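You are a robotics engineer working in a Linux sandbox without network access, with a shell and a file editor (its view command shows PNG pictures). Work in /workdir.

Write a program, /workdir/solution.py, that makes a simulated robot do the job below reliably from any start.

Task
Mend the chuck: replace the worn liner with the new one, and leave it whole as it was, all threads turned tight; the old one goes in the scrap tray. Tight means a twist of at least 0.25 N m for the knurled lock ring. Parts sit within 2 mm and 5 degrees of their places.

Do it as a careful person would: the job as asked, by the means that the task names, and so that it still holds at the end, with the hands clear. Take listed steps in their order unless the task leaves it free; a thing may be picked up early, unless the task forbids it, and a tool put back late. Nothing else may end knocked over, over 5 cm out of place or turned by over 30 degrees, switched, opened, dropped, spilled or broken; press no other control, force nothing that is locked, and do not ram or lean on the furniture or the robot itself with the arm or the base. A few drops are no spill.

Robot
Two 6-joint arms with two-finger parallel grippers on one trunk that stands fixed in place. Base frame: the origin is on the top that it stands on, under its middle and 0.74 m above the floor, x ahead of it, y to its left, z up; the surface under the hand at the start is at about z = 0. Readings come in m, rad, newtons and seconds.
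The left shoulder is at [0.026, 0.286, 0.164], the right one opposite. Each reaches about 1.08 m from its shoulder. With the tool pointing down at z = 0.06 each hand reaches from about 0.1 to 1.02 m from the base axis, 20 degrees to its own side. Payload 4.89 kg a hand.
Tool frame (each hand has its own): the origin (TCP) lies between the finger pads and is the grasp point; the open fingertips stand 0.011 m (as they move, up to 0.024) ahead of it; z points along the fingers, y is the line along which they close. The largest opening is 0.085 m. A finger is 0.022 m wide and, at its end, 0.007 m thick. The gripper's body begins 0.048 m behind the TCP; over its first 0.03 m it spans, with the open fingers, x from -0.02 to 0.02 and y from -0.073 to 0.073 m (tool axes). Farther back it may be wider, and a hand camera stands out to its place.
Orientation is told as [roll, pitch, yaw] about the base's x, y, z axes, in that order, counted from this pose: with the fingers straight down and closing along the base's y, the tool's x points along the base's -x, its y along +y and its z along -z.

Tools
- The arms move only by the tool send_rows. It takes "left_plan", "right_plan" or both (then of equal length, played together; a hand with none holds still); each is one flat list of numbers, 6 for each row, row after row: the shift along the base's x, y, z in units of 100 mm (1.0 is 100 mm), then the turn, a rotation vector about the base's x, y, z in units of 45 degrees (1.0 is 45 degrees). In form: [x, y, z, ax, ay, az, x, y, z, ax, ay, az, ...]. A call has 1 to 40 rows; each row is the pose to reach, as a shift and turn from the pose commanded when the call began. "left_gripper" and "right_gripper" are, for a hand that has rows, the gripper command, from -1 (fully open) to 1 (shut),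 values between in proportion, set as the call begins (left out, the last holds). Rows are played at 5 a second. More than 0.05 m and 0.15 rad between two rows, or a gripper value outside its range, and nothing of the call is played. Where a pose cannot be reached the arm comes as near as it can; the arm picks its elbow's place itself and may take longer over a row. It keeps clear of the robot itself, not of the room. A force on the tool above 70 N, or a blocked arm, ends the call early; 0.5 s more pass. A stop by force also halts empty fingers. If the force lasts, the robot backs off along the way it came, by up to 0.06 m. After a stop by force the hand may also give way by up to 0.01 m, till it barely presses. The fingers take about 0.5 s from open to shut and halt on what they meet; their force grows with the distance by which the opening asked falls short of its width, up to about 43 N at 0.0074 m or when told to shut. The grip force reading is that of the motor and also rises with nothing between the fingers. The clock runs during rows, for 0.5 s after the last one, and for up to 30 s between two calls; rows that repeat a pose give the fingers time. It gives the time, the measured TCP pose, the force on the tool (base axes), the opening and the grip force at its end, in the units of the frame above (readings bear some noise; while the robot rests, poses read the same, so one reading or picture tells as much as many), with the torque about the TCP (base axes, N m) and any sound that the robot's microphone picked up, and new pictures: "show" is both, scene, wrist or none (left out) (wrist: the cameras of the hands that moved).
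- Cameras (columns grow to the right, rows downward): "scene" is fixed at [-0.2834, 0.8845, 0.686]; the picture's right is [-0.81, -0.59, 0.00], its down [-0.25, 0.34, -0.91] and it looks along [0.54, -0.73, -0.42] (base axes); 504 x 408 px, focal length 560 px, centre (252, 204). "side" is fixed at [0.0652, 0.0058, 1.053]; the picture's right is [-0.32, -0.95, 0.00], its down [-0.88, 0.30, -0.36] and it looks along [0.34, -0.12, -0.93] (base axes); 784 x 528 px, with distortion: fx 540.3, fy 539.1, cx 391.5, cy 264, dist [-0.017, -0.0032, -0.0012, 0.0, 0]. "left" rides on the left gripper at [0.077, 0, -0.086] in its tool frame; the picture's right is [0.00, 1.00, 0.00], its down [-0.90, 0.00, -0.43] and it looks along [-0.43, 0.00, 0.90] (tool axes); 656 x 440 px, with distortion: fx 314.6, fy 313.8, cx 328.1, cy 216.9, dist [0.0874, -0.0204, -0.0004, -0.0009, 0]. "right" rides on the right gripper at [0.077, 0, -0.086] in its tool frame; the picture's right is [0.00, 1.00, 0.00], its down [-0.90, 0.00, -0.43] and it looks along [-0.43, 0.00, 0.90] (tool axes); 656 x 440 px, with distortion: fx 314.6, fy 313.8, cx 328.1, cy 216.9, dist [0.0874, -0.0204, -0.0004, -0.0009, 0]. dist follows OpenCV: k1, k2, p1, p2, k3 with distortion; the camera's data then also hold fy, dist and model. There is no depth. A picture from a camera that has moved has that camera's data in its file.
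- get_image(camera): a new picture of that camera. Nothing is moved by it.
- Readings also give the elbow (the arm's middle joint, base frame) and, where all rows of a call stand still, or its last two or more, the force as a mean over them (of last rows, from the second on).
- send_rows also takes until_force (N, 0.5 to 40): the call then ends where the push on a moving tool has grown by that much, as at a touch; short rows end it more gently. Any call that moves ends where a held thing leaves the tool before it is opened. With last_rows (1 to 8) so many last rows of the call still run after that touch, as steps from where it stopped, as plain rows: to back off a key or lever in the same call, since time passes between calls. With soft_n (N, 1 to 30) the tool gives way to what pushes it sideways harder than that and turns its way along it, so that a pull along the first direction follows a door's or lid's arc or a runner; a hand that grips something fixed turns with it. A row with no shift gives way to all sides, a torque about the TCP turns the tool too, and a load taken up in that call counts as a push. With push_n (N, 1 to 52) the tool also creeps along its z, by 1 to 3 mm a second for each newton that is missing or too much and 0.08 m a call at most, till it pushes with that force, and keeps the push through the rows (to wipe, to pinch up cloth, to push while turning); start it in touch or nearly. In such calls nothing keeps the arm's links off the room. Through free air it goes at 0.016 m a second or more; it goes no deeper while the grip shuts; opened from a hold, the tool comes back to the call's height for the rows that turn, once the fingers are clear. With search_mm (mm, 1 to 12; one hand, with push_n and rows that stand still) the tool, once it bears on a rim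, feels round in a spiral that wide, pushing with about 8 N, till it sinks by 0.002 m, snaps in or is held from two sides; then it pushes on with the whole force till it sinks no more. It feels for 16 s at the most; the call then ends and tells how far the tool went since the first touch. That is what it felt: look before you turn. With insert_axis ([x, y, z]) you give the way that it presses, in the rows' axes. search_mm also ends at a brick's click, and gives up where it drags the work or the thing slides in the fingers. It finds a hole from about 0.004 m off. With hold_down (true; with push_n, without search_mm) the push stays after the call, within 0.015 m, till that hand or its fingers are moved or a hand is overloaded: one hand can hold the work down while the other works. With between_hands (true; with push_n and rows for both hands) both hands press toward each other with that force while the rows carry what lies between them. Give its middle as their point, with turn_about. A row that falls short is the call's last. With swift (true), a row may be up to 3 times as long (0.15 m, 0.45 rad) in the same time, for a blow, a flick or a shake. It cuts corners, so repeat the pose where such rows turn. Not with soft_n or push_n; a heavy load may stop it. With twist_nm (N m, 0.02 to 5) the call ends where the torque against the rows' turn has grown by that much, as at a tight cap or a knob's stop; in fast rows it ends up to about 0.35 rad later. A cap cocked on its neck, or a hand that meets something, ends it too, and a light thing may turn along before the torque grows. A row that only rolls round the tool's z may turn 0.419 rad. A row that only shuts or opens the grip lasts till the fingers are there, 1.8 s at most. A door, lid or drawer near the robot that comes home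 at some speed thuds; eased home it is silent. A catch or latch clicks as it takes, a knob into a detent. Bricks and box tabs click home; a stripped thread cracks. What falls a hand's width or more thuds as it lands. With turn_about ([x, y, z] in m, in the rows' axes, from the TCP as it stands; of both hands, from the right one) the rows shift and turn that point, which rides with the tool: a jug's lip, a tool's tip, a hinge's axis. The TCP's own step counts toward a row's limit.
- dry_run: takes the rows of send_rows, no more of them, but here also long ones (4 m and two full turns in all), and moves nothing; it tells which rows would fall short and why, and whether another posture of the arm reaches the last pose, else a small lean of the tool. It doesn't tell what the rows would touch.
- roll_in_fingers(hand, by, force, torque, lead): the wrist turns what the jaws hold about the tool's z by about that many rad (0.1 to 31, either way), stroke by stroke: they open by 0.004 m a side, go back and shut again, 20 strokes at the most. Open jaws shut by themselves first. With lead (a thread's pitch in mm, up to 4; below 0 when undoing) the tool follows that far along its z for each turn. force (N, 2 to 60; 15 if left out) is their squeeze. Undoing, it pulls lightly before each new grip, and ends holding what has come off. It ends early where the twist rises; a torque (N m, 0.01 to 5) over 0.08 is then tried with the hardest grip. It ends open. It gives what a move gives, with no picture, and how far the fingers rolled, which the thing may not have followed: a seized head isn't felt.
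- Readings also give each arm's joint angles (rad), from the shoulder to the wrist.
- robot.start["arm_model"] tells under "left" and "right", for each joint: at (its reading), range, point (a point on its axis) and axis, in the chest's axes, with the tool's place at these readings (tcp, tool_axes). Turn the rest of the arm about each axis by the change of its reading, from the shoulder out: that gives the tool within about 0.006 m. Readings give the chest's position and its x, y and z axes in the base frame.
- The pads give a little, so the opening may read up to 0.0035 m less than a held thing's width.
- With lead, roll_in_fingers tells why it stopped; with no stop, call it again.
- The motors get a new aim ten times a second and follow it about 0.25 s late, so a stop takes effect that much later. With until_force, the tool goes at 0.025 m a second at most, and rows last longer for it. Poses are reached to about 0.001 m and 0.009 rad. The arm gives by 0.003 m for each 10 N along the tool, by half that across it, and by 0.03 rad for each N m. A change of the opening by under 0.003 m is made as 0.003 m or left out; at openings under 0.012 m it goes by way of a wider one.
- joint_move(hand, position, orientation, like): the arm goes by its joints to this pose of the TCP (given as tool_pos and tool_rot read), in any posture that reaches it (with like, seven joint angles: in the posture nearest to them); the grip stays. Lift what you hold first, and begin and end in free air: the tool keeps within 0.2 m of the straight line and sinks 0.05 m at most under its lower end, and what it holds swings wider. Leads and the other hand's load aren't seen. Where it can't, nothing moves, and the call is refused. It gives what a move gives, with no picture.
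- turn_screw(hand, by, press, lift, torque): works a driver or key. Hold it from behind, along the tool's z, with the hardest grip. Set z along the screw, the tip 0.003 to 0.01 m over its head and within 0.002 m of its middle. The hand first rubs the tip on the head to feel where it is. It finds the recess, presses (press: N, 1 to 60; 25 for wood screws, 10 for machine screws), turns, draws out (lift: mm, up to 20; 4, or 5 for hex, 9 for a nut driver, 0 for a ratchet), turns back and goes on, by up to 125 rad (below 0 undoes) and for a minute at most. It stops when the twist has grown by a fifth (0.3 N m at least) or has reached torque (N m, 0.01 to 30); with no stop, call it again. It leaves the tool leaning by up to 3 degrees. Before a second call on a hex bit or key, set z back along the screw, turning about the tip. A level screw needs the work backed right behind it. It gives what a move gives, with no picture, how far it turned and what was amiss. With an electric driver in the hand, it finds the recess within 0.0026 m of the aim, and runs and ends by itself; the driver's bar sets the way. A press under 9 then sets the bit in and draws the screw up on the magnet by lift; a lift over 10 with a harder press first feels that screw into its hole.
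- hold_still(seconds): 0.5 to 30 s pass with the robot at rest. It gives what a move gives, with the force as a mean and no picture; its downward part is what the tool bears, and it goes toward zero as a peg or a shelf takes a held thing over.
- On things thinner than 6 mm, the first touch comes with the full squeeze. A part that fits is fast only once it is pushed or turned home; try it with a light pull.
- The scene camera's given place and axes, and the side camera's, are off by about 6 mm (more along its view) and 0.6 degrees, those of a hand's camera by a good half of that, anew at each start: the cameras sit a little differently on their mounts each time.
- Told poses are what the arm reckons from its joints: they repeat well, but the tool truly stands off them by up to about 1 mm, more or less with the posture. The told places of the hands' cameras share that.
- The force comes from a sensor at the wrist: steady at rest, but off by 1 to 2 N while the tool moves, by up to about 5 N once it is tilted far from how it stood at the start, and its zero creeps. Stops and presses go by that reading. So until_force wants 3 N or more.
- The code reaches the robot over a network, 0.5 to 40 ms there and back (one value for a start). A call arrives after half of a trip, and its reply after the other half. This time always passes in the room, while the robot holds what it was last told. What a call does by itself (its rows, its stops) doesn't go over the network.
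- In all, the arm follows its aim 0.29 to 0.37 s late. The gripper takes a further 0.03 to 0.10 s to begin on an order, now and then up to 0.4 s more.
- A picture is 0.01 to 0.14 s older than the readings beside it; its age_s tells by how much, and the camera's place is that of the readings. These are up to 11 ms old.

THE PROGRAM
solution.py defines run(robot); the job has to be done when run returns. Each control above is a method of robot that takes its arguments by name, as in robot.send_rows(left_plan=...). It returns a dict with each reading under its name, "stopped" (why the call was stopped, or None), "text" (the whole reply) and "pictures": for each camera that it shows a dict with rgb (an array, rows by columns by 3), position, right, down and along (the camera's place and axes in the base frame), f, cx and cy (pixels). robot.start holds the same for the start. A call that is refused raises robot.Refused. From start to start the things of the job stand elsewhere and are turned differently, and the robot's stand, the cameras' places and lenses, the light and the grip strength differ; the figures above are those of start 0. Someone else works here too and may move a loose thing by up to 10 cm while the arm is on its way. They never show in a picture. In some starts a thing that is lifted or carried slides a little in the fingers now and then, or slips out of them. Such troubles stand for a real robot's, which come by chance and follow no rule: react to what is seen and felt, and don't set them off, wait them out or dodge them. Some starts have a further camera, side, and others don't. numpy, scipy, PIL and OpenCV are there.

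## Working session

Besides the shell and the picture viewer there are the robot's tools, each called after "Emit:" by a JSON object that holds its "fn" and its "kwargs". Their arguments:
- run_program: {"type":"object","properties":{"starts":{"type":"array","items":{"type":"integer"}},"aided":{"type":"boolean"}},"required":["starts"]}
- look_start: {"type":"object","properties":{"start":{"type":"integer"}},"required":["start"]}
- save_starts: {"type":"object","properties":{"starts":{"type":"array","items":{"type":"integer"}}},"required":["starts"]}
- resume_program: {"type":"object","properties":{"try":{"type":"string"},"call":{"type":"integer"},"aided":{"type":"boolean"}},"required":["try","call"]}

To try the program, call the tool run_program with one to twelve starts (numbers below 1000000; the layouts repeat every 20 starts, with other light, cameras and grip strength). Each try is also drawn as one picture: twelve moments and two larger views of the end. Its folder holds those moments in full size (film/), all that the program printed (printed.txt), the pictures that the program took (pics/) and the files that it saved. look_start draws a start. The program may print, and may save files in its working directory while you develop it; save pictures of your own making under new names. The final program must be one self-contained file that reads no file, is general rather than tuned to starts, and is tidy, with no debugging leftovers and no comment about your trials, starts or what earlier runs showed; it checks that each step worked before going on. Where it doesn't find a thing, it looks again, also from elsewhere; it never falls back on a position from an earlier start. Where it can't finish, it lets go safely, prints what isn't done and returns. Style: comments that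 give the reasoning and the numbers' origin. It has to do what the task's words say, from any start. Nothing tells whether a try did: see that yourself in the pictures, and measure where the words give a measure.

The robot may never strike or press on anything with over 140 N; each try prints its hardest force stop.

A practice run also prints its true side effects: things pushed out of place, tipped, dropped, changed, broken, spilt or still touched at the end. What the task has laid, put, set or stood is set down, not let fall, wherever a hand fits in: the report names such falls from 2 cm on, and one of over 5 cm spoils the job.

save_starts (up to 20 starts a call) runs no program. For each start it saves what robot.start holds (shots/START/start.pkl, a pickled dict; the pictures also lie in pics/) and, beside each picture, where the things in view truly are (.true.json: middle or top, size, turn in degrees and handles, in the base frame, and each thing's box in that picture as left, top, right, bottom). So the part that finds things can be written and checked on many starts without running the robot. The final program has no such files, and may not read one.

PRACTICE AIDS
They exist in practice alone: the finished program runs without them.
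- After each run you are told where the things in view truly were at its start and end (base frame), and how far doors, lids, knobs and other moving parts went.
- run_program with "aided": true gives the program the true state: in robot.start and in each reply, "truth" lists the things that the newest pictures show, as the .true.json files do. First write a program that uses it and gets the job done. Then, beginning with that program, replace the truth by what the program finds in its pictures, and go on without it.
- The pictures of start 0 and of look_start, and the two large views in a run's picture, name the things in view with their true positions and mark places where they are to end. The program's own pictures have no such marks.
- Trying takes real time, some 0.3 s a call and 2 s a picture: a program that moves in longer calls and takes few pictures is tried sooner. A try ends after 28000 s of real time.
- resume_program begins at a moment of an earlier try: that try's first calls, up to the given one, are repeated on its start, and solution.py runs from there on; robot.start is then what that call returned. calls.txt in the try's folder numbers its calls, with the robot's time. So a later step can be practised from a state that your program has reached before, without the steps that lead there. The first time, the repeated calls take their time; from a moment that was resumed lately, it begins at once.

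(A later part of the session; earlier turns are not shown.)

```bash
cd /workdir; cat src/a_see.py
```

```text
from dataclasses import dataclass

import cv2
import numpy as np
from scipy.ndimage import distance_transform_edt, map_coordinates
from scipy.spatial.transform import Rotation

UP = np.array([0.0, 0.0, 1.0])


class Unfinished(Exception):
    """The job cannot go on; the text says why."""


# ---------------------------------------------------------------- the things

@dataclass(frozen=True)
class Part:
    """A turned part. Its profiles are (radius, height over its middle) in mm, top first."""
    name: str
    colour: str
    outside: tuple
    bore: tuple
    seat: float      # height of its middle once it is laid on the chuck
    depth: float     # how far ahead of the TCP its middle is held
    squeeze: float   # the opening asked for in order to hold it
    soft: bool = False

    @property
    def radius(self):
        return max(r for r, _ in self.outside) / 1000

    @property
    def half(self):
        return self.outside[0][1] / 1000


LINER_OUTSIDE = ((18.5, 12), (19.7, 10.6), (19.7, -10.6), (18.5, -12))
LINER_BORE = ((15.5, 12), (14.3, 10), (14.3, -10), (15.5, -12))
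RING = Part("lock ring", "blue", ((26.7, 15), (28.6, 12.3), (28.6, -12.3), (26.7, -15)),
            ((18.9, 15), (17.8, 12), (25, -15)), 0.081, 0.008, 0.050)
COLLAR = Part("collar", "yellow", ((23.1, 7.7), (24, 6.6), (24, -7.7)),
              ((16.2, 7.7), (15.4, 2.7), (21, -7.7)), 0.0787, 0.0155, 0.043)
WORN = Part("worn liner", "brown", LINER_OUTSIDE, LINER_BORE, 0.070, 0.022, 0.033, True)
NEW = Part("new liner", "red", LINER_OUTSIDE, LINER_BORE, 0.070, 0.022, 0.033, True)
RING_TIGHT = 0.075
TRAY = np.array([0.120, 0.100, 0.035])
TRAY_FLOOR = 0.004
LEAFLET = np.array([0.135, 0.420, 0.265])


@dataclass
class Pose:
    """Where a part is: its middle, its own axes as columns, and how well that matches the pictures."""
    centre: np.ndarray
    axes: np.ndarray
    match: float = 0.0

    @property
    def axis(self):
        return self.axes[:, 2]

    @property
    def tilt(self):
        return float(np.arccos(np.clip(self.axis[2], -1, 1)))


def turn(vector):
    return Rotation.from_rotvec(vector).as_matrix()


def unit(vector):
    return vector / (np.linalg.norm(vector, axis=-1, keepdims=True) + 1e-12)


# ---------------------------------------------------------------- seeing

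class Shot:
    """A hand camera's picture, freed of distortion and sorted into colours."""

    def __init__(self, picture, mount):
        self.f, self.middle = picture["f"], np.array([picture["cx"], picture["cy"]])
        lens = np.array([[self.f, 0, self.middle[0]], [0, picture.get("fy", self.f), self.middle[1]], [0, 0, 1]])
        ideal = lens.copy()
        ideal[1, 1] = self.f
        self.rgb = cv2.undistort(picture["rgb"], lens, np.array(picture.get("dist", [0.0] * 5)), None, ideal)
        u, _, v = np.linalg.svd(np.column_stack([picture["right"], picture["down"], picture["along"]]))
        self.told = np.array(picture["position"], float), u @ v
        self.remount(mount)

        log = np.log(cv2.GaussianBlur(self.rgb.astype(np.float32), (0, 0), 0.8) + 6)
        red, blue, light = log[..., 0] - log[..., 1], log[..., 2] - log[..., 1], log[..., 1]
        mat = (red < -0.15) & (blue < 0.05) & (blue > -0.35) & (blue - red < 0.4) & (light > 3.7)
        if mat.any():
            red, blue, light = (c - np.median(c[mat]) for c in (red, blue, light))
        # Glare washes the anodised ring and the brass out, so the brighter a pixel, the less colour it needs.
        bluish = np.interp(self.rgb[..., 2], (210, 255), (0.56, 0.15))
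        burnt = self.rgb > 248
        yellowish = np.interp(self.rgb[..., 0], (200, 255), (0.32, 0.12))
        self.masks = {
            "mat": (abs(red) < 0.12) & (abs(blue) < 0.11),
            "blue": (blue - red > bluish) & (blue > 0.6 * bluish) | burnt[..., 2] & (self.rgb[..., 0] < 230),
            "yellow": (blue < -yellowish) & (red < 0.75) | burnt[..., 0] & burnt[..., 1],
            "red": (red > 0.75) & (blue > -0.45),
            "brown": (red > 0.36) & (red < 0.62) & (blue > -0.22) & (blue < 0.04),
            "white": (abs(red - 0.28) < 0.14) & (abs(blue - 0.1) < 0.14) & (light > -0.3),
        }

    def remount(self, mount):
        """Correct the told place by a shift and a turn in the camera's own axes."""
        position, axes = self.told
        self.position, self.axes = position + axes @ mount[:3], axes @ turn(mount[3:])

    def pixels(self, points):
        seen = (points - self.position) @ self.axes
        return self.middle + self.f * seen[..., :2] / np.maximum(seen[..., 2:], 1e-3)

    def ray(self, pixels):
        flat = (pixels - self.middle) / self.f
        return unit(np.concatenate([flat, np.ones_like(flat[..., :1])], -1) @ self.axes.T)

    def at_height(self, pixels, height):
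        ray = self.ray(pixels)
        return self.position + ray * (height - self.position[2]) / np.minimum(ray[..., 2:], -1e-3)

    def shows(self, colour, points):
        column, row = np.moveaxis(self.pixels(points), -1, 0)
        return map_coordinates(self.masks[colour].astype(np.uint8), [row, column], order=0) > 0

    def cleaned(self, colour):
        square = np.ones((3, 3), np.uint8)
        mask = cv2.morphologyEx(self.masks[colour].astype(np.uint8), cv2.MORPH_OPEN, square)
        return cv2.morphologyEx(mask, cv2.MORPH_CLOSE, square)

    def blobs(self, colour, without=()):
        """The convex outlines of the patches of one colour, leaving out bodies given as points."""
        mask = self.cleaned(colour)
        for body in without:
            ahead = body[(body - self.position) @ self.axes[:, 2] > 0.02]
            if len(ahead) > 2:
                cv2.fillConvexPoly(mask, np.round(hull(self.pixels(ahead))).astype(np.int32), 0)
        found = cv2.findContours(mask, cv2.RETR_EXTERNAL, cv2.CHAIN_APPROX_NONE)[0]
        return [hull(outline.astype(float)) for outline in found if len(outline) > 30]

    def edges(self, colour, around=None, radius=0.0):
        """Points on the borders of a colour, to a fraction of a pixel, and the borders' outward normals."""
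        mask = self.cleaned(colour)
        found = cv2.findContours(mask, cv2.RETR_LIST, cv2.CHAIN_APPROX_NONE)[0]
        points = np.vstack([np.zeros((0, 2), int)] + [c[::2, 0] for c in found if len(c) > 15])
        if around is not None:
            points = points[self.ray(points) @ unit(around - self.position) > np.cos(np.arctan2(
                radius, np.linalg.norm(around - self.position)))]
        down, right = np.gradient(cv2.GaussianBlur(mask.astype(np.float32), (0, 0), 2.0))
        normals = -unit(np.column_stack([slope[points[:, 1], points[:, 0]] for slope in (right, down)]))
        # A mask's border lies wherever its threshold falls; the true edge is the steepest change near it.
        along = np.arange(-3, 4.01, 0.25)
        column, row = np.moveaxis(points[:, None] + along[:, None] * normals[:, None], -1, 0)
        profile = np.stack([map_coordinates(self.rgb[..., c].astype(np.float32), [row, column], order=1,
                                            mode="nearest") for c in range(3)], -1)
        along = along[2:-2]
        change = np.linalg.norm(profile[:, 4:] - profile[:, :-4], axis=-1) * np.exp(-((along - 0.5) / 3) ** 2)
        peak = np.maximum(change - 0.6 * change.max(1, keepdims=True), 0)
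        peak = peak * (abs(along - along[change.argmax(1)][:, None]) < 1.3) + 1e-9
        return points + (peak @ along / peak.sum(1))[:, None] * normals, normals


ANGLES = np.linspace(0, 2 * np.pi, 48, endpoint=False)
CIRCLE = np.column_stack([np.cos(ANGLES), np.sin(ANGLES), 0 * ANGLES])
NO_MATCH = 50.0   # pixels: the misfit given to an edge that no line of the model can stand for


def circles(profile, pose):
    return pose.centre + np.array([CIRCLE * r + UP * z for r, z in profile]) @ pose.axes.T / 1000


def hull(pixels):
    pixels = pixels.reshape(-1, 2)
    return pixels[cv2.convexHull(pixels.astype(np.float32), returnPoints=False)[:, 0]]


def beyond(polygons, edges, sign=1):
    """How far each edge point lies outside the overlap of convex polygons.

    With sign -1 the overlap is a hole in the colour. An edge that faces the wrong way does not match.
    """
    points, facing = edges
    normals, offsets = [], []
    for corners in polygons:
        normal = unit(np.roll(corners, -1, 0) - corners) @ [[0, -1], [1, 0]]
        normal *= np.sign(np.sum(normal * (corners - corners.mean(0))))
        normals.append(normal)
        offsets.append(np.sum(normal * corners, 1))
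    normals = np.vstack(normals)
    distance = points @ normals.T - np.concatenate(offsets)
    agrees = sign * np.sum(normals[distance.argmax(1)] * facing, 1) > 0.6
    return np.where(agrees, distance.max(1), NO_MATCH)


def misfit(shot, part, pose, edges):
    """Each edge point's distance in pixels from the nearest line along which the part's colour may end.

    These are its silhouette and the gap seen through its bore, and also the two rims of the face
    toward the camera, since walls in shadow lose their colour.
    """
    outside, bore = shot.pixels(circles(part.outside, pose)), shot.pixels(circles(part.bore, pose))
    face = 0 if pose.axis @ (shot.position - pose.centre) > 0 else -1
    lines = np.array([beyond([hull(outside)], edges), beyond([outside[face]], edges),
                      beyond(bore, edges, -1), beyond([bore[face]], edges, -1)])
    return lines[abs(lines).argmin(0), np.arange(lines.shape[1])]


def solve(residuals, spread, scales=(8, 4, 2, 1)):
    """Robust Gauss-Newton from zero, with a Gaussian prior of the given spread on each unknown.

    The scale beyond which a residual counts as a stray edge shrinks from round to round.
    """
    spread = np.array(spread, float)
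    x, eye = np.zeros(len(spread)), np.eye(len(spread))
    for scale in np.repeat(scales, 3):
        r = residuals(x * spread)
        slopes = np.column_stack([(residuals((x + 1e-4 * step) * spread) - r) / 1e-4 for step in eye])
        # Neighbouring edge points share their errors, so each counts as a reading good to 2 pixels.
        weight = (abs(slopes).max(1) < 1000) / (1 + (r / scale) ** 2) ** 1.5 / 2.0 ** 2
        x -= np.linalg.solve(slopes.T @ (slopes * weight[:, None]) + eye, slopes.T @ (weight * r) + x)
    return x * spread


def covered(shot, part, pose):
    """The share of the part's expected picture that has its colour."""
    model = np.zeros(shot.rgb.shape[:2], np.uint8)
    cv2.fillConvexPoly(model, np.round(hull(shot.pixels(circles(part.outside, pose)))).astype(np.int32), 1)
    face = 0 if pose.axis @ (shot.position - pose.centre) > 0 else -1
    cv2.fillConvexPoly(model, np.round(shot.pixels(circles(part.bore, pose)[face])).astype(np.int32), 0)
    return shot.masks[part.colour][model > 0].sum() / max(model.sum(), 1)


def fit(shots, part, guesses, shift, tip, rim=None):
    """The pose that best explains the shots, starting from each guess in turn.

    shift (three values) and tip (two) say how far off a guess may be, along and about its own axes.
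    Where the part vanishes behind the given rim, its colour ends at an edge that is not its own.
    """
    reach = 1.2 * np.hypot(part.radius, part.half) + max(shift)
    edges = []
    for shot in shots:
        found = shot.edges(part.colour, guesses[0].centre, reach)
        own = slice(None) if rim is None else abs(beyond([shot.pixels(rim)], found)) > 3
        edges.append((found[0][own], found[1][own]))
    if min(len(points) for points, _ in edges) < 20:
        return Pose(guesses[0].centre, guesses[0].axes)
    poses = []
    for guess in guesses:
        def moved(x):
            return Pose(guess.centre + guess.axes @ x[:3], turn(guess.axes[:, :2] @ x[3:]) @ guess.axes)

        def residuals(x):
            return np.concatenate([misfit(s, part, moved(x), e) for s, e in zip(shots, edges)])

        x = solve(residuals, list(shift) + list(tip))
        pose = moved(x)
        pose.on_line = np.mean(1 / (1 + (residuals(x) / 1.5) ** 2))
        pose.cover = min(covered(shot, part, pose) for shot in shots)
        pose.match = pose.on_line * min(1.0, pose.cover / 0.6)
        poses.append(pose)
    best = max(poses, key=lambda pose: pose.match)
    return best if best.match > poses[0].match + 0.03 else poses[0]


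def calibrate(shots, guess):
    """A hand camera's mounting error and the chuck's axis, from several shots of the mounted ring."""
    edges = [shot.edges(RING.colour, guess, 0.05) for shot in shots]

    def residuals(x):
        for shot in shots:
            shot.remount(x[:6])
        ring = Pose(guess + [x[6], x[7], 0], np.eye(3))
        return np.concatenate([misfit(s, RING, ring, e) for s, e in zip(shots, edges)])

    x = solve(residuals, [0.003] * 3 + [0.005] * 3 + [0.01] * 2, (16, 8, 4, 2, 1))
    return x[:6], guess + [x[6], x[7], 0], np.mean(abs(residuals(x)) < 1.5)
```

```bash
cd /workdir; cat src/b_room.py; cat src/z_dbg.py; cat an.py; cat lg.sh; cat tk.py
```

```text
def spot(shot, part, height, without=()):
    """Places at the given height where a patch has the part's colour and about its size."""
    places = []
    for outline in shot.blobs(part.colour, without):
        middle, size, _ = cv2.minAreaRect(shot.at_height(outline, height)[:, :2].astype(np.float32))
        if min(size) > 0.8 * part.half + 0.4 * part.radius and max(size) < 3.6 * part.radius:
            places.append(np.array([*middle, height]))
    return places


def meeting_point(lines):
    """The point nearest to several lines, each a point and a unit direction."""
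    across = [np.eye(3) - np.outer(way, way) for _, way in lines]
    return np.linalg.lstsq(sum(across), sum(a @ point for a, (point, _) in zip(across, lines)), rcond=None)[0]


def tray_corners(tray):
    """The outline of the tray's top and foot; its corners are rounded and its walls draw in downward."""
    quarter = np.array([[-0.012, 0.0], [-0.0035, -0.0035], [0.0, -0.012]]) + TRAY[:2] / 2
    outline = np.vstack([quarter * [x, y] for x in (1, -1) for y in (1, -1)])
    levels = [np.column_stack([outline * scale, np.full(len(outline), z)]) for scale, z in ((1, TRAY[2]), (0.93, 0))]
    return tray.centre + np.vstack(levels) @ tray.axes.T


def fit_tray(shot, last, without):
    """The scrap tray's pose by its silhouette. Its match is the share of that outline that was seen."""
    guesses = [] if last is None else [last]
    for outline in shot.blobs("yellow", without):
        middle, size, degrees = cv2.minAreaRect(shot.at_height(outline, TRAY[2])[:, :2].astype(np.float32))
        if 0.7 * TRAY[1] < max(size) < 1.6 * TRAY[0]:
            guesses += [Pose(np.array([*middle, 0]), turn(UP * np.radians(degrees + d))) for d in (0, 90)]
    poses = []
    for guess in guesses:
        edges = shot.edges("yellow", guess.centre, 0.11)

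        def moved(x):
            return Pose(guess.centre + [x[0], x[1], 0], turn(UP * x[2]) @ guess.axes)

        def residuals(x):
            return beyond([hull(shot.pixels(tray_corners(moved(x))))], edges)

        x = solve(residuals, (0.02, 0.02, 0.2), (16, 8, 4, 2))
        pose = moved(x)
        length = cv2.arcLength(hull(shot.pixels(tray_corners(pose))).astype(np.float32), True)
        pose.match = 2 * np.sum(abs(residuals(x)) < 3) / length   # edge points lie two pixels apart
        poses.append(pose)
    return max(poses, key=lambda pose: pose.match, default=None)


def fit_leaflet(shots):
    """Points on the leaflet's stand, found by its foot: the longest white edge on the mat that faces the robot."""
    feet, facing = [], []
    for shot in shots:
        points, normals = shot.edges("white")
        foot, before = shot.at_height(points, 0), shot.at_height(points + 8 * normals, 0)
        keep = shot.shows("mat", before) & (abs(foot[:, 0] - 0.42) < 0.3) & (abs(foot[:, 1]) < 0.5)
        feet.append(foot[keep])
        facing.append(unit(before - foot)[keep])
    feet, facing = np.vstack(feet), np.vstack(facing)
    votes, line = 40, None
    for heading in np.arange(-0.8, 0.8, 0.01):
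        axes = turn(UP * heading)
        near = feet[facing @ axes[:, 0] < -0.9] @ axes
        for distance in np.arange(0.0, 0.9, 0.004):
            on = near[abs(near[:, 0] - distance) < 0.005]
            if len(on) > votes:
                votes, line = len(on), (axes, on)
    if line is None:
        return np.zeros((0, 3))
    axes, on = line
    # If less than its width was seen, the rest may lie on either side.
    right, left = np.percentile(on[:, 1], [1, 99])
    right, left = min(right, left - LEAFLET[1]) - 0.01, max(left, right + LEAFLET[1]) + 0.01
    back, along = (a.ravel() for a in np.meshgrid(np.arange(0, 0.2, 0.01), np.arange(right, left + 0.005, 0.01)))
    height = np.minimum(back / LEAFLET[0], 1) * LEAFLET[2]
    return np.column_stack([on[:, 0].mean() - 0.003 + back, along, height]) @ axes.T


# ======== DEBUG WRAPPER ========
import pickle, builtins, time, traceback
np.set_printoptions(precision=4, suppress=True, linewidth=200)
_log = open('log.txt', 'a'); _depth = [0]; _n = [0]; _J = [None]; _calls = [0]; _truth = {}
_NM = {'lock ring': 'knurled lock ring', 'collar': 'brass collar', 'worn liner': 'worn liner', 'new liner': 'new liner'}
def L(*a):
    t = _J[0].hands.reply['t'] if _J[0] else 0
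    builtins.print('%6.1f #%d' % (t, _calls[0]), '  ' * _depth[0], *a, file=_log); _log.flush()
def S(x):
    if isinstance(x, Part): return x.name
    if isinstance(x, Pose): return 'Pose(%s tilt %.1f m %.2f)' % (x.centre, np.degrees(x.tilt), x.match)
    if isinstance(x, Shot): return 'shot%d' % x.n
    if isinstance(x, (list, tuple)): return '[' + ','.join(S(y) for y in x[:6]) + ']'
    if callable(x) or hasattr(x, '__next__'): return '_'
    return str(x)
def _wrap(cls, name):
    f = getattr(cls, name)
    def g(self, *a, **k):
        L('>', name, *[S(x) for x in a] if name != 'choose' else []); _depth[0] += 1
        try: r = f(self, *a, **k)
        finally: _depth[0] -= 1
        extra = ''
        if name == 'check_hold': extra = 'hold %s lean %.3f' % (self.hold, self.lean)
        if name == 'calibrate': extra = '%s %s' % (self.hands.mounts[self.hands.side], self.room.chuck)
        L('<', name, S(r), extra); return r
    setattr(cls, name, g)
for _m in 'survey calibrate change_hands choose go_above locate_tray inspect locate still_there pick lift check_hold lay release deliver lies_right bring straddle roll unscrew tighten bed_in stack_is_whole finish'.split():
    if hasattr(Job, _m): _wrap(Job, _m)
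_fit = fit
def fit(shots, part, guesses, *a, **k):
    p = _fit(shots, part, guesses, *a, **k); t = shots[-1].truth.get(_NM[part.name])
    if a[0][0] != 0.01:
        L('fit', S(shots), part.name, S(p), 'line %.2f cover %.2f' % (getattr(p, 'on_line', 0), getattr(p, 'cover', 0)), ('ERR %s true tilt %s' % (np.round((p.centre - t['centre']) * 1e3, 1), t['tilt'])) if t else '')
    return p
_fit_tray = fit_tray
def fit_tray(shot, *a):
    p = _fit_tray(shot, *a)
    if p and p.match > 0.4: L('tray', S(shot), S(p))
    return p
def _shot(self):
    o = self.robot.get_image(camera=self.side); s = Shot(o['pictures'][self.side], self.mounts[self.side])
    _n[0] += 1; s.n = _n[0]; s.truth = {t['name']: t for t in o.get('truth') or []}
    pic = dict(o['pictures'][self.side]); pic['rgb'] = None
    cv2.imwrite('s%03d.png' % s.n, o['pictures'][self.side]['rgb'][:, :, ::-1])
    pickle.dump({'pic': pic, 'mount': self.mounts[self.side], 'hand': self.side, 'truth': o.get('truth'), 'state': {k: v for k, v in self.reply.items() if k not in ('pictures', 'truth')}}, open('s%03d.pkl' % s.n, 'wb'))
    return s
Hands.shot = _shot
_move = Hands.move
def _mv(self, *path, **k):
    r = _move(self, *path, **k)
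    if not r or 'until_force' in k: L('move', self.side, path[-1], '->', self.pose, 'F', self.read('contact_force'), r, (self.reply['stopped'] or '')[:100], self.reply.get('sound') or '')
    return r
Hands.move = _mv
_spin = Hands.spin
def _sp(self, angles):
    r = _spin(self, angles); t = [q for q in self.reply.get('truth') or [] if 'ring' in q['name']]
    L('spin %.2f -> %.2f' % (angles[-1], r), self.pose, 'grip', self.read('grasp_force'), 'F', self.read('contact_force'), (self.reply['stopped'] or '')[:80], self.reply.get('sound') or '')
    return r
Hands.spin = _sp
class _Proxy:
    def __init__(s, r): s._r = r; s.dry = 0
    def __getattr__(s, k):
        v = getattr(s._r, k)
        if k in ('send_rows', 'get_image', 'roll_in_fingers', 'dry_run', 'hold_still'):
            def g(**kw):
                _calls[0] += 1; o = v(**kw)
                if k == 'dry_run' and 'fall short' in o['text']: s.dry += 1; L('dry', o['text'][:130].replace('\n', ' '))
                if k == 'roll_in_fingers': L('rolled', o.get('fingers rolled'), o.get('strokes'), o[kw['hand'] + '_tool_pos'], o[kw['hand'] + '_tool_rot'], o.get('sound'))
                return o
            return g
        return v
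_init = Job.__init__
def _i(self, robot): _init(self, robot); _J[0] = self
Job.__init__ = _i
_run = run
def run(robot):
    t0 = time.time()
    try: _run(_Proxy(robot))
    except Exception:
        L(traceback.format_exc()); builtins.print(traceback.format_exc()[-1200:])
    builtins.print('calls', _calls[0], 'shots', _n[0], 'real %.0f' % (time.time() - t0))
"""anomalies in a debug log"""
import sys,re,glob,numpy as np
def short(l): return re.sub(r' +',' ',l.replace('Pose','')).strip()[:175]
for run in sorted(sum([glob.glob('runs/'+a+'*') for a in sys.argv[1:]],[])):
    try: L=open(run+'/log.txt').read().splitlines()
    except Exception: continue
    print('=====',run,open(run+'/printed.txt').read().strip().replace('\n',' | ')[-150:].replace('the new liner is in, the lock ring is tight and the worn liner lies in the scrap tray',''))
    laid=False; seq=[]
    for l in L:
        s=short(l); show=False
        m=re.search(r'ERR \[([^\]]*)\] true tilt (\d+)',l)
        if ' fit ' in l:
            mt=float(re.search(r' m ([\d.]+)\)',l).group(1)); show=mt<0.5
            if m:
                e=np.array(m.group(1).split(),float); tl=float(re.search(r'tilt ([\d.]+) m',l).group(1))
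                show|=np.hypot(*e[:2])>2.2 or abs(e[2])>3.2 or abs(tl-int(m.group(2)))>4.5
        if re.search(r'< (still_there|lift|lay|straddle|go_above|check_hold|stack_is_whole|tighten) False|< (inspect|choose) None|Traceback|Error',l): show=True
        if ' move ' in l and 'False' in l and 'force on the tool changed' not in l: show=True
        if '< lay True' in l: laid=True
        if '< lies_right' in l:
            if laid and 'False' in l: show=True
            laid=False
        if '> bring' in l: seq.append(s.split()[1]+' '+' '.join(s.split()[3:5])[:12].replace('bring ',''))
        if '> change_hands' in l: seq.append('<>')
        if show: print('  ',s)
    print('   seq:',' '.join(seq),'| dry fails',sum(' dry ' in l for l in L))
#!/bin/bash
# condensed log
grep -v "choose\|  tray \|go_above\|> lies_right\|> check_hold\|> still_there\|> locate\|< inspect\|< release\|> straddle\|< deliver\|< pick\|< bring" $1/log.txt | sed -e 's/Pose//g; s/  */ /g' | cut -c1-${2:-190}
import sys,glob,pickle,numpy as np,cv2
sys.path.insert(0,'/workdir/src')
from a_see import *
NM={'ring':'knurled lock ring','collar':'brass collar','worn':'worn liner','new':'new liner','tray':'scrap tray'}
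PT={'ring':RING,'collar':COLLAR,'worn':WORN,'new':NEW}
def load(f): return pickle.load(open(f,'rb'))
def T(d,n):
    t=[x for x in d['truth'] if x['name']==NM.get(n,n)]; return t[0] if t else None
R0=np.diag([-1.,1.,-1.])
def rmat(rpy): return Rotation.from_euler('xyz',rpy).as_matrix()@R0
def draw(sh,part,pose,sc=3,reach=None,half=105):
    im=cv2.resize(sh.rgb[:,:,::-1],None,fx=sc,fy=sc,interpolation=cv2.INTER_CUBIC).copy()
    for prof,col in ((part.outside,(0,255,255)),(part.bore,(255,255,0))):
        for k in circles(prof,pose): cv2.polylines(im,[np.round(((sh.pixels(k)+0.5)*sc-0.5)*8).astype(np.int32)],True,col,1,cv2.LINE_AA,3)
    e=sh.edges(part.colour,pose.centre,0.05); r=misfit(sh,part,pose,e) if len(e[0]) else []
    for u,q in zip(e[0],r): cv2.circle(im,tuple(np.round((u+0.5)*sc-0.5).astype(int)),1,(0,0,255) if abs(q)>1.5 else (0,255,0),-1)
    u=sh.pixels(pose.centre)*sc; h=half*sc
    x0=int(np.clip(u[0]-h,0,im.shape[1]-2*h)); y0=int(np.clip(u[1]-h,0,im.shape[0]-2*h))
    return im[y0:y0+2*h,x0:x0+2*h]
def mont(ims,cols,out='g.png'):
    ims=list(ims)
    while len(ims)%cols: ims.append(ims[0]*0)
    cv2.imwrite(out,np.vstack([np.hstack(ims[i:i+cols]) for i in range(0,len(ims),cols)]))
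RUNS=sorted(glob.glob('runs/008*')+glob.glob('runs/009*'))
def S(run,n):
    if not run.startswith('runs/'): run=glob.glob(f'runs/{run}*')[0]
    d=load(f'{run}/s{n:03d}.pkl'); d['pic']['rgb']=cv2.imread(f'{run}/s{n:03d}.png')[:,:,::-1].copy()
    s=Shot(d['pic'],d['mount']); s.d=d; s.n=n; return s
```

```bash
cd /workdir; cat src/x2.py src/xlib.py; ls runs | tail -30; cat runs/059_start2/printed.txt; tail -30 runs/059_start2/log.txt | cut -c1-220
```

```text
def run(robot):
    x=X(robot); h=x.h; j=x.j; h.side='left'
    t={q['name']:q for q in robot.start['truth']}; x.c=j.room.chuck=np.array(t['knurled lock ring']['centre'])*[1,1,0]
    h.side='right'; h.move(raised(h.pose,.05)); j.travel(aimed((0.38,-.5,.38),0)); h.side='left'
    h.move(raised(h.pose,.38-h.pose[2])); h.move(aimed(x.c,.38)); h.move(aimed(x.c,.15))
    j.room.parts[RING]=Pose(x.c+UP*.075,np.eye(3)); j.straddle(j.room.parts[RING]); j.roll(1,.5)
    out='%d'%(x.ring())
    j.regrip(-SWING,FIRM); out+=' grip %.0f'%h.read('grasp_force')
    h.spin(np.linspace(0,3,9)[1:]); a=x.ring()
    j.regrip(SWING,FIRM)
    T=x.raw([[0,0,-.005+a_*.002/2/np.pi,0,0,a_] for a_ in np.r_[0,0,np.linspace(0,-5.4,37)]],twist_nm=.4)
    out+=' | back %d fwd %d %s left %.1f z%.4f %s'%(a,x.ring(),T,h.pose[5]-h.unwound+SWING,h.pose[2],(h.reply['stopped'] or '')[:90])
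    for tq in (.75,1.0):
        h.grip(.073); h.settle(aimed(x.c,.083,0,0))
        h.reply=o=robot.roll_in_fingers(hand='left',by=4,force=40,torque=tq,lead=2)
        out+='\n  %.2f: %s %d %s %s'%(tq,o['fingers rolled'],x.ring(),o['stopped'],o.get('sound'))
    print(out)

class X:
    def __init__(s, robot):
        s.robot=robot; s.j=Job(_Proxy(robot)); s.h=h=s.j.hands
        h.side='right' if robot.start['right_tool_pos'][2]<.2 else 'left'
        c=h.pose[:3]*[1,1,0]
        s.c=np.array([.3595,-.0494,0]) if c[1]<0 else np.array([.3599,.1002,0]); s.j.room.chuck=s.c
    def truth(s):
        t=s.robot.get_image(camera=s.h.side)['truth']; return ' '.join('%s %.0f z%.3f'%(x['name'][-4:],x['yaw'],x['centre'][2]) for x in sorted(t,key=lambda x:x['name']) if x['name'][-4:] in('ring','llar'))
    def spin(s,a,step=.1,dz=None,**k):
        h=s.h; n=int(np.ceil(abs(a)/step-1e-6)); dz=a*.002/2/np.pi if dz is None else dz
        h.reply=s.j.robot.send_rows(**{h.side+'_plan':np.ravel([[0,0,dz*(i+1)/n/.1,0,0,a*(i+1)/n/(np.pi/4)] for i in range(n)]).tolist()},**k)
        return '%.2f%s%s'%(h.read('torque')[2],'!' if h.reply['stopped'] else '',h.reply.get('sound') or '')
    def regrip(s,yaw,opening,z=.083):
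        h=s.h; p=aimed(s.c,z,0,yaw); h.grip(.068); h.move(p); h.settle(p); h.grip(opening)
    def state(s):
        h=s.h; return 'yaw %.2f z %.4f grip %.0f F %s Txy %s | %s'%(h.pose[5],h.pose[2],h.read('grasp_force'),h.read('contact_force'),h.read('torque')[:2],s.truth())
    def setup0(s):
        j=s.j; h=s.h; h.side='right'; r=j.room
        h.mounts={'right':np.array([0.0005,0.0008,0.0068,0.003,0.0055,0.002]),'left':np.array([0.0014,-0.0002,-0.0014,0.005,0.003,0.0014])}
        s.c=r.chuck=np.array([.3595,-.0494,0]); j.chucks={'right':r.chuck,'left':r.chuck}; r.bare[:]=True
        r.parts[RING]=Pose(np.array([.2205,-.0496,.0152]),np.eye(3))
    def rows(s,angles,**k):
        h=s.h
        h.reply=s.j.robot.send_rows(**{h.side+'_plan':np.ravel([[0,0,0,0,0,a/(np.pi/4)] for a in angles]).tolist()},**k)
        return '%.2f%s%s'%(h.read('torque')[2],'!' if h.reply['stopped'] else '',h.reply.get('sound') or '')
    def raw(s,rows,**k):
        h=s.h; rows=np.array(rows,float)/([.1]*3+[np.pi/4]*3)
        h.reply=s.j.robot.send_rows(**{h.side+'_plan':rows.ravel().tolist()},**k)
        return '%.2f%s%s'%(h.read('torque')[2],'!' if h.reply['stopped'] else '',h.reply.get('sound') or '')
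    def ring(s):
        t=[q for q in s.robot.get_image(camera=s.h.side)['truth'] if 'ring' in q['name']]; return int(t[0]['yaw'])%360
051_start0
052_start0
053_start0
054_start0
055_start11
055_start16
055_start17
055_start2
055_start3
055_start5
056_start16
057_start16
058_start0
058_start1
058_start10
058_start13
058_start14
058_start2
058_start3
058_start4
058_start6
058_start7
058_start8
058_start9
059_start13
059_start15
059_start16
059_start18
059_start19
059_start2
209 grip 19 | back 15 fwd 90 -0.62! left 0.1 z0.0779 stopped in row 39 (left hand): the torque grew by the amount asked; the commanded pose is 
  0.75: 3.997 90 None None
  1.00: 3.997 89 None None
   9.0 #5  > straddle Pose([ 0.31  -0.05   0.075] tilt 0.0 m 0.00)
  14.5 #8    move left [ 0.31  -0.05   0.083  0.     0.     0.   ] -> [ 0.3099 -0.0499  0.0828  0.      0.      0.    ] F [0.1 0.  0.7] True  
  14.5 #8  < straddle True 
  14.5 #8  > roll 1 0.5
  15.5 #10    rolled 0.785 2 [0.3105, -0.0503, 0.0832] [0.0, 0.0, -0.288] None
  31.0 #10  < roll the twist at the wrist rose to the torque asked for 
  41.7 #14  spin 3.00 -> -0.04 [ 0.3101 -0.0503  0.0844 -0.002  -0.002  -0.522 ] grip 16.3 F [ 0.7 -0.9  2.9]  
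```

```bash
cd /workdir; ./lg.sh runs/055_start11 210 | awk -F'#' '{split($2,a," "); if (a[1]>=225 && a[1]<=400) print}'
```

```text
 333.4 #225 dry left hand would fall short: row 4 (row 4: the arm would meet the robot's body; short by 0.018 m and 0.0 rad; no clear posture reac
 333.4 #226 dry left hand would fall short: row 5 (row 5: the arm would meet the robot's body; short by 0.017 m and 0.0 rad; no clear posture reac
 333.4 #227 dry left hand would fall short: row 5 (row 5: the arm would meet the robot's body; short by 0.017 m and 0.0 rad; no clear posture reac
 333.4 #228 dry left hand would fall short: row 5 (row 5: the arm would meet the robot's body; short by 0.016 m and 0.0 rad; no clear posture reac
 333.4 #229 dry left hand would fall short: row 5 (row 5: the arm would meet the robot's body; short by 0.017 m and 0.0 rad; no clear posture reac
 333.4 #230 dry left hand would fall short: row 6 (row 6: the arm would meet the robot's body; short by 0.016 m and 0.0 rad; no clear posture reac
 333.4 #231 dry left hand would fall short: row 5 (row 5: the arm would meet the robot's body; short by 0.017 m and 0.0 rad; no clear posture reac
 333.4 #232 dry left hand would fall short: row 6 (row 6: the arm would meet the robot's body; short by 0.017 m and 0.0 rad; no clear posture reac
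 333.4 #233 dry left hand would fall short: row 6 (row 6: the arm would meet the robot's body; short by 0.016 m and 0.0 rad; no clear posture reac
 333.4 #234 dry left hand would fall short: row 4, 5, 6 (row 4: joint 6 at its end (1 is at the shoulder); short by 0.009 m and 0.384 rad; no clea
 333.4 #235 dry left hand would fall short: row 6 (row 6: the arm would meet the robot's body; short by 0.016 m and 0.0 rad; no clear posture reac
 333.4 #236 dry left hand would fall short: row 3, 4 (row 3: the arm would meet the robot's body; short by 0.012 m and 0.0 rad; another posture of
 336.5 #239 fit [shot49] new liner ([0.134 0.2039 0.0119] tilt 0.6 m 0.94) line 0.94 cover 0.93 ERR [-1. -0.1 -0.1] true tilt 0
 336.5 #239 < still_there True 
 339.4 #240 move left [0.1408 0.2036 0.0324 0. 0.3 0. ] -> [0.1412 0.2032 0.0322 0.003 0.3 0.005 ] F [-0.8 -0.8 -0.5] True 
 339.4 #241 fit [shot50] new liner ([0.1339 0.2039 0.0115] tilt 0.2 m 0.89) line 0.89 cover 0.93 ERR [-1.1 -0.1 -0.5] true tilt 0
 339.4 #241 < still_there True 
 341.9 #242 > lift new liner ([0.1343 0.2036 0.0113] tilt 0.6 m 0.97)
 344.0 #243 move left [0.1404 0.2034 0.0625 0.003 0.298 0.005 ] -> [0.141 0.2034 0.0621 0.003 0.298 0.005 ] F [-0.2 -0.1 0.1] True 
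 344.0 #244 fit [shot51] new liner ([0.1329 0.2032 0.0427] tilt 0.8 m 0.90) line 0.90 cover 0.91 ERR [-1.1 0.2 0.7] true tilt 0
 344.0 #244 < check_hold True hold [-0.0021 -0.0002 -0.0209] lean -0.312
 344.0 #244 < lift True 
 344.0 #244 > deliver on the chuck
 344.0 #244 > lay _
 347.6 #247 fit [shot52] new liner ([0.2801 0.3051 0.0696] tilt 0.3 m 0.93) line 0.93 cover 0.89 ERR [-1.9 0.1 0.6] true tilt 1
 347.6 #247 < check_hold True hold [-0.0018 -0.0001 -0.0211] lean -0.313
 350.0 #248 move left [0.2881 0.3051 0.0616 0. 0.31 0. ] -> [ 0.2876 0.305 0.0619 0.002 0.304 -0.002 ] F [-0.7 -0.8 0.5] True 
 350.0 #249 fit [shot53] new liner ([0.2799 0.3049 0.0419] tilt 0.6 m 0.93) line 0.93 cover 0.90 ERR [-1.1 -0.1 0.9] true tilt 0
 350.0 #249 < check_hold True hold [-0.0013 -0.0001 -0.0214] lean -0.314
 353.6 #251 move left [0.2878 0.3051 0.027 0. 0.31 0. ] -> [0.2884 0.3052 0.0321 0. 0.312 0.003 ] F [-0.4 -0.7 -0.8] False stopped in row 2 (left hand): the force on the tool changed by as much as was asked; th
 353.6 #251 > release
 356.7 #253 < lay True 
 356.7 #253 > inspect new liner [0.2806 0.3051 0.0122]
 360.8 #259 fit [shot54,shot55] new liner ([0.2816 0.3053 0.0112] tilt 1.1 m 0.97) line 0.97 cover 0.90 ERR [-0.4 0.3 -0.8] true tilt 0
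 360.8 #259 < locate ([0.2816 0.3053 0.0112] tilt 1.1 m 0.97) 
 360.8 #259 < lies_right False 
 360.8 #259 > pick new liner ([0.2816 0.3053 0.0112] tilt 1.1 m 0.97)
 365.4 #263 fit [shot56] new liner ([0.281 0.305 0.0117] tilt 0.7 m 0.97) line 0.97 cover 0.90 ERR [-1. -0. -0.3] true tilt 0
 365.4 #263 < still_there True 
 368.3 #264 move left [0.2816 0.3053 0.0332 0. 0. 0. ] -> [ 0.2818 0.3054 0.033 0.002 0. -0.005 ] F [-0.3 -0.6 0.7] True 
 368.3 #265 fit [shot57] new liner ([0.281 0.3051 0.0112] tilt 0.3 m 0.90) line 0.90 cover 0.92 ERR [-1. 0.1 -0.8] true tilt 0
 368.3 #265 < still_there True 
 370.8 #266 > lift new liner ([0.2816 0.3053 0.0112] tilt 1.1 m 0.97)
 372.9 #267 move left [ 0.2817 0.3053 0.0635 0.002 0.002 -0.005 ] -> [ 0.2816 0.3053 0.0624 0.002 0.002 -0.005 ] F [ 0. -0.2 0. ] True 
 372.9 #268 fit [shot58] new liner ([0.2802 0.305 0.041 ] tilt 0.7 m 0.83) line 0.83 cover 0.93 ERR [-0.8 -0. -0. ] true tilt 0
 372.9 #268 < check_hold True hold [-0.0014 -0.0004 -0.0214] lean -0.013
 372.9 #268 < lift True 
 372.9 #268 > deliver on the chuck
 372.9 #268 > lay _
 376.8 #271 fit [shot59] new liner ([0.2092 0.1001 0.1164] tilt 0.8 m 0.84) line 0.84 cover 0.94 ERR [-0.8 0.1 0.4] true tilt 0
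 376.8 #271 < check_hold True hold [-0.0012 -0.0001 -0.0212] lean -0.015
 378.6 #272 move left [0.2105 0.1 0.1244 0. 0. 0. ] -> [ 0.2105 0.1003 0.1246 0. -0.007 0.002 ] F [-0.3 -0.5 1.2] True 
 378.6 #273 fit [shot60] new liner ([0.2095 0.1003 0.1031] tilt 0.9 m 0.83) line 0.83 cover 0.95 ERR [-0.5 0.3 0.1] true tilt 0
 378.6 #273 < check_hold True hold [-0.0011 -0. -0.0215] lean -0.009
 382.0 #275 move left [0.2104 0.1 0.0894 0. 0. 0. ] -> [0.2108 0.0999 0.0995 0.002 0. 0.003 ] F [-0.5 -0.1 0. ] False stopped in row 1 (left hand): the force on the tool changed by as much as was asked; the com
 382.0 #276 fit [shot61] new liner ([0.2078 0.1 0.079 ] tilt 10.4 m 0.65) line 0.65 cover 0.94 ERR [-2.2 -0. 1. ] true tilt 11
 382.0 #276 < check_hold True hold [-0.003 0.0001 -0.0205] lean -0.182
 383.8 #278 fit [shot62] new liner ([0.2098 0.0994 0.1044] tilt 11.6 m 0.91) line 0.91 cover 0.91 ERR [-1.2 0.4 1.4] true tilt 11
 383.8 #278 < check_hold True hold [-0.0026 -0.0005 -0.0204] lean -0.204
 383.8 #278 < lay False 
 383.8 #278 > lay _
 387.3 #281 fit [shot63] new liner ([0.2795 0.3059 0.1172] tilt 1.0 m 0.91) line 0.91 cover 0.89 ERR [-1.5 -0.1 1.2] true tilt 1
 387.3 #281 < check_hold True hold [-0.0024 -0.0001 -0.0206] lean -0.205
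 391.8 #282 move left [0.2865 0.3051 0.0618 0. 0.2 0. ] -> [0.2868 0.3049 0.0616 0.001 0.202 0. ] F [-0.8 -0.7 0.5] True 
 391.8 #283 fit [shot64] new liner ([0.2799 0.3047 0.0415] tilt 0.4 m 0.92) line 0.92 cover 0.91 ERR [-1.1 -0.3 0.5] true tilt 1
 391.8 #283 < check_hold True hold [-0.0027 -0.0003 -0.0211] lean -0.206
 397.6 #287 move left [0.2869 0.3053 0.0273 0. 0.2 0. ] -> [0.2865 0.3049 0.0326 0. 0.199 0. ] F [-0.4 -0.5 -0.1] False stopped in row 2 (left hand): the force on the tool changed by as much as was asked; the c
 397.6 #287 > release
 400.8 #289 < lay True 
 400.8 #289 > inspect new liner [0.2797 0.3046 0.0124]
 404.8 #295 fit [shot65,shot66] new liner ([0.2808 0.3049 0.0117] tilt 0.4 m 0.96) line 0.96 cover 0.91 ERR [-0.2 -0.1 -0.3] true tilt 0
 404.8 #295 < locate ([0.2808 0.3049 0.0117] tilt 0.4 m 0.96) 
 404.8 #295 < lies_right False 
 404.8 #295 > pick new liner ([0.2808 0.3049 0.0117] tilt 0.4 m 0.96)
 409.3 #299 fit [shot67] new liner ([0.2806 0.3048 0.0117] tilt 0.6 m 0.98) line 0.98 cover 0.91 ERR [-0.4 -0.2 -0.3] true tilt 0
 409.3 #299 < still_there True 
 412.1 #300 move left [0.2808 0.3049 0.0337 0. 0. 0. ] -> [ 0.2811 0.3053 0.0333 -0.004 0.004 0. ] F [ 0. -0.3 0.3] True 
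 412.1 #301 fit [shot68] new liner ([0.2808 0.3047 0.0112] tilt 0.2 m 0.93) line 0.93 cover 0.93 ERR [-0.2 -0.3 -0.8] true tilt 0
 412.1 #301 < still_there True 
 414.0 #302 > lift new liner ([0.2808 0.3049 0.0117] tilt 0.4 m 0.96)
 416.1 #303 move left [ 0.2814 0.305 0.0634 -0.004 0.005 0. ] -> [ 0.2814 0.305 0.0636 -0.004 0.005 0. ] F [ 0.2 -0.4 0. ] True 
 416.1 #304 fit [shot69] new liner ([0.2796 0.3048 0.0423] tilt 0.7 m 0.83) line 0.83 cover 0.93 ERR [-1.4 -0.2 0.3] true tilt 0
 416.1 #304 < check_hold True hold [-0.0017 -0.0001 -0.0213] lean -0.016
 416.1 #304 < lift True 
 416.1 #304 > deliver on the chuck
 416.1 #304 > lay _
 419.9 #307 fit [shot70] new liner ([0.2088 0.0997 0.116 ] tilt 0.8 m 0.83) line 0.83 cover 0.94 ERR [-1.2 -0.3 0. ] true tilt 0
 419.9 #307 < check_hold True hold [-0.0017 -0.0003 -0.0213] lean -0.018
 421.6 #308 move left [0.211 0.1002 0.1244 0. 0. 0. ] -> [ 0.2111 0.1004 0.1241 0.004 -0.005 0. ] F [-0.4 -0.6 0.1] True 
 421.6 #309 fit [shot71] new liner ([0.2098 0.1004 0.1025] tilt 1.0 m 0.83) line 0.83 cover 0.94 ERR [-1.2 0.4 -0.5] true tilt 1
 421.6 #309 < check_hold True hold [-0.0014 -0.0001 -0.0216] lean -0.013
 425.1 #311 move left [0.2107 0.1 0.0894 0. 0. 0. ] -> [ 0.2103 0.0999 0.0984 -0.006 -0.004 0. ] F [-0.6 -0.5 0.4] False stopped in row 2 (left hand): the force on the tool changed by as much as was asked; the 
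 425.1 #312 fit [shot72] new liner ([0.2055 0.0996 0.0801] tilt 10.3 m 0.64) line 0.64 cover 0.92 ERR [-3.5 0.6 2.1] true tilt 14
 425.1 #312 < check_hold True hold [-0.0048 -0.0002 -0.0183] lean -0.176
 425.1 #312 > release
 428.5 #314 < lay True 
 428.5 #314 > inspect new liner [0.2055 0.0996 0.0801]
 432.2 #320 fit [shot73,shot74] new liner ([0.2069 0.0997 0.0748] tilt 6.8 m 0.68) line 0.68 cover 0.90 ERR [-2.1 -0.3 -0.2] true tilt 15
 432.2 #320 < locate ([0.2069 0.0997 0.0748] tilt 6.8 m 0.68) 
 432.2 #320 < lies_right False 
 432.2 #320 > pick new liner ([0.2069 0.0997 0.0748] tilt 6.8 m 0.68)
 436.7 #324 fit [shot75] new liner ([0.2065 0.0996 0.0762] tilt 7.7 m 0.65) line 0.65 cover 0.88 ERR [-2.5 -0.4 1.2] true tilt 15
 436.7 #324 < still_there True 
 439.5 #325 move left [0.2069 0.0997 0.0968 0. 0. 0. ] -> [ 0.2071 0.0999 0.0967 0. -0.002 0. ] F [-0.3 -0.3 0.4] True 
 439.5 #326 fit [shot76] new liner ([0.2068 0.1 0.0753] tilt 9.2 m 0.53) line 0.53 cover 0.89 ERR [-2.2 -0. 0.3] true tilt 15
 439.5 #326 < still_there True 
 441.3 #327 > lift new liner ([0.2069 0.0997 0.0748] tilt 6.8 m 0.68)
 443.4 #328 move left [ 0.2071 0.1002 0.1271 0.004 -0.002 0. ] -> [ 0.2071 0.1 0.1264 0.004 -0.002 0. ] F [-0.5 -1. 0.2] True 
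 443.4 #329 fit [shot77] new liner ([0.2071 0.0997 0.1043] tilt 15.3 m 0.92) line 0.92 cover 0.89 ERR [-1.9 -0.3 0.3] true tilt 15
 443.4 #329 < check_hold True hold [-0. -0.0004 -0.0221] lean -0.266
 443.4 #329 < lift True 
 443.4 #329 > deliver on the chuck
 443.4 #329 > lay _
 446.9 #332 fit [shot78] new liner ([0.2795 0.305 0.1168] tilt 0.6 m 0.94) line 0.94 cover 0.89 ERR [-1.5 0. 0.8] true tilt 1
 446.9 #332 < check_hold True hold [ 0.0001 -0.0003 -0.0224] lean -0.269
 451.2 #333 move left [0.2859 0.3053 0.0636 0. 0.27 0. ] -> [ 0.286 0.3051 0.0638 -0.005 0.265 0.005 ] F [-0.8 -0.2 0.5] True 
 451.2 #334 fit [shot79] new liner ([0.2803 0.3047 0.0422] tilt 0.8 m 0.93) line 0.93 cover 0.90 ERR [-1.7 -0.3 0.2] true tilt 1
 451.2 #334 < check_hold True hold [ 0.0001 -0.0003 -0.0223] lean -0.273
 457.0 #338 move left [0.2858 0.3053 0.0286 0. 0.27 0. ] -> [ 0.286 0.3056 0.0342 -0.005 0.265 -0.004 ] F [-0.9 -0.5 -1. ] False stopped in row 2 (left hand): the force on the tool changed by as much as was ask
 457.0 #338 > release
 460.0 #340 < lay True 
 460.0 #340 > inspect new liner [0.2803 0.3052 0.0126]
 464.1 #346 fit [shot80,shot81] new liner ([0.2813 0.3053 0.0113] tilt 0.4 m 0.95) line 0.95 cover 0.91 ERR [-0.7 0.3 -0.7] true tilt 0
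 464.1 #346 < locate ([0.2813 0.3053 0.0113] tilt 0.4 m 0.95) 
 464.1 #346 < lies_right False 
 464.1 #346 > pick new liner ([0.2813 0.3053 0.0113] tilt 0.4 m 0.95)
 468.8 #350 fit [shot82] new liner ([0.2806 0.305 0.0117] tilt 0.4 m 0.97) line 0.97 cover 0.91 ERR [-1.4 0. -0.3] true tilt 0
 468.8 #350 < still_there True 
 471.6 #351 move left [0.2813 0.3053 0.0333 0. 0. 0. ] -> [ 0.2816 0.3054 0.0332 0. -0.002 0.003 ] F [0. 0.1 0.4] True 
 471.6 #352 fit [shot83] new liner ([0.281 0.3052 0.0114] tilt 0.1 m 0.93) line 0.93 cover 0.93 ERR [-1. 0.2 -0.6] true tilt 0
 471.6 #352 < still_there True 
 474.1 #353 > lift new liner ([0.2813 0.3053 0.0113] tilt 0.4 m 0.95)
 476.2 #354 move left [ 0.2816 0.3054 0.0633 -0.002 -0.002 0.003 ] -> [ 0.2812 0.3054 0.0632 -0.002 -0.002 0.003 ] F [-0.4 -0.4 0.4] True 
 476.2 #355 fit [shot84] new liner ([0.2803 0.305 0.042 ] tilt 0.5 m 0.84) line 0.84 cover 0.93 ERR [-0.7 -0. 0. ] true tilt 0
 476.2 #355 < check_hold True hold [-0.0009 -0.0004 -0.0212] lean -0.008
 476.2 #355 < lift True 
 476.2 #355 > deliver on the chuck
 476.2 #355 > lay _
 479.9 #358 fit [shot85] new liner ([0.2094 0.0998 0.1162] tilt 0.5 m 0.87) line 0.87 cover 0.94 ERR [-0.6 -0.2 0.2] true tilt 0
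 479.9 #358 < check_hold True hold [-0.001 -0.0001 -0.0211] lean -0.007
 481.7 #359 move left [0.2104 0.1001 0.1243 0. 0. 0. ] -> [ 0.21 0.1003 0.124 0. 0. -0.005 ] F [ 0.1 -0.8 0.6] True 
 481.7 #360 fit [shot86] new liner ([0.2093 0.1 0.1031] tilt 0.3 m 0.84) line 0.84 cover 0.94 ERR [-0.7 0. 0.1] true tilt 0
 481.7 #360 < check_hold True hold [-0.0007 -0.0003 -0.0209] lean -0.003
 485.1 #362 move left [0.2101 0.1002 0.0893 0. 0. 0. ] -> [0.21 0.1001 0.0993 0. 0. 0.004 ] F [-0.1 -0.4 -0.3] False stopped in row 2 (left hand): the force on the tool changed by as much as was asked; the comm
 485.1 #363 fit [shot87] new liner ([0.2065 0.0998 0.08 ] tilt 8.0 m 0.66) line 0.66 cover 0.93 ERR [-2.5 -0.2 1. ] true tilt 9
 485.1 #363 < check_hold True hold [-0.0035 -0.0003 -0.0193] lean -0.140
 487.0 #365 fit [shot88] new liner ([0.2107 0.0998 0.1047] tilt 10.0 m 0.90) line 0.90 cover 0.91 ERR [-1.3 -0.2 0.7] true tilt 9
 487.0 #365 < check_hold True hold [-0.0028 -0.0005 -0.02 ] lean -0.176
 487.0 #365 < lay False 
 487.0 #365 > lay _
 490.4 #368 fit [shot89] new liner ([0.279 0.3055 0.1159] tilt 0.3 m 0.91) line 0.91 cover 0.90 ERR [-2. 0.5 0.9] true tilt 1
 490.4 #368 < check_hold True hold [-0.0027 -0.0001 -0.0202] lean -0.177
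 494.6 #369 move left [0.2862 0.3051 0.0614 0. 0.18 0. ] -> [ 0.2866 0.3047 0.0619 -0.005 0.182 -0.003 ] F [ 0. -0.6 0.4] True 
 494.6 #370 fit [shot90] new liner ([0.2804 0.3044 0.0425] tilt 0.3 m 0.90) line 0.90 cover 0.91 ERR [-1.6 0.4 0.5] true tilt 1
 494.6 #370 < check_hold True hold [-0.0026 -0.0002 -0.0202] lean -0.177
 500.4 #374 move left [0.2861 0.3052 0.0264 0. 0.18 0. ] -> [ 0.2867 0.3048 0.0312 -0.007 0.176 -0.002 ] F [-0.8 -0.3 0.3] False stopped in row 2 (left hand): the force on the tool changed by as much as was ask
 500.4 #374 > release
 503.4 #376 < lay True 
 503.4 #376 > inspect new liner [0.2807 0.3045 0.0118]
 507.4 #382 fit [shot91,shot92] new liner ([0.2814 0.3045 0.0112] tilt 0.5 m 0.95) line 0.95 cover 0.90 ERR [-0.6 0.5 -0.8] true tilt 0
 507.4 #382 < locate ([0.2814 0.3045 0.0112] tilt 0.5 m 0.95) 
 507.4 #382 < lies_right False 
 507.4 #382 > pick new liner ([0.2814 0.3045 0.0112] tilt 0.5 m 0.95)
 511.8 #386 fit [shot93] new liner ([0.281 0.3043 0.0117] tilt 0.4 m 0.97) line 0.97 cover 0.91 ERR [-1. 0.3 -0.3] true tilt 0
 511.8 #386 < still_there True 
 514.6 #387 move left [0.2814 0.3045 0.0332 0. 0. 0. ] -> [ 0.2824 0.305 0.0325 -0.005 0.004 0. ] F [-0.6 0.2 0.6] True 
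 514.6 #388 fit [shot94] new liner ([0.2813 0.3042 0.0111] tilt 0.1 m 0.97) line 0.97 cover 0.92 ERR [-0.7 0.2 -0.9] true tilt 0
 514.6 #388 < still_there True 
 517.2 #389 > lift new liner ([0.2814 0.3045 0.0112] tilt 0.5 m 0.95)
 519.3 #390 move left [ 0.2823 0.3049 0.0629 -0.005 0.004 0. ] -> [ 0.282 0.305 0.0629 -0.005 0.004 0. ] F [-0.3 -0.7 0.2] True 
 519.3 #391 fit [shot95] new liner ([0.2804 0.3046 0.0419] tilt 0.7 m 0.85) line 0.85 cover 0.93 ERR [-0.6 -0.4 -0.1] true tilt 0
 519.3 #391 < check_hold True hold [-0.0016 -0.0003 -0.021 ] lean -0.016
 519.3 #391 < lift True 
 519.3 #391 > deliver on the chuck
 519.3 #391 > lay _
 523.0 #394 fit [shot96] new liner ([0.2092 0.1002 0.1161] tilt 1.0 m 0.87) line 0.87 cover 0.94 ERR [-0.8 0.2 0.1] true tilt 1
 523.0 #394 < check_hold True hold [-0.0017 -0.0001 -0.0207] lean -0.017
 524.6 #395 move left [0.211 0.1 0.1244 0. 0. 0. ] -> [ 0.2109 0.1002 0.1244 -0.005 -0.005 0. ] F [-0.2 -0.5 0.3] True 
 524.6 #396 fit [shot97] new liner ([0.2096 0.1 0.1037] tilt 0.8 m 0.86) line 0.86 cover 0.94 ERR [-0.4 -0. -0.3] true tilt 0
 524.6 #396 < check_hold True hold [-0.0014 -0.0001 -0.0207] lean -0.009
 528.3 #398 move left [0.2108 0.1 0.0894 0. 0. 0. ] -> [ 0.211 0.1 0.0932 -0.003 -0.004 0. ] F [-0.5 -0.3 1.2] False stopped in row 2 (left hand): the force on the tool changed by as much as was asked; the comm
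 528.3 #398 > release
 531.4 #400 < lay True 
 531.4 #400 > inspect new liner [0.2096 0.0998 0.0725]
```

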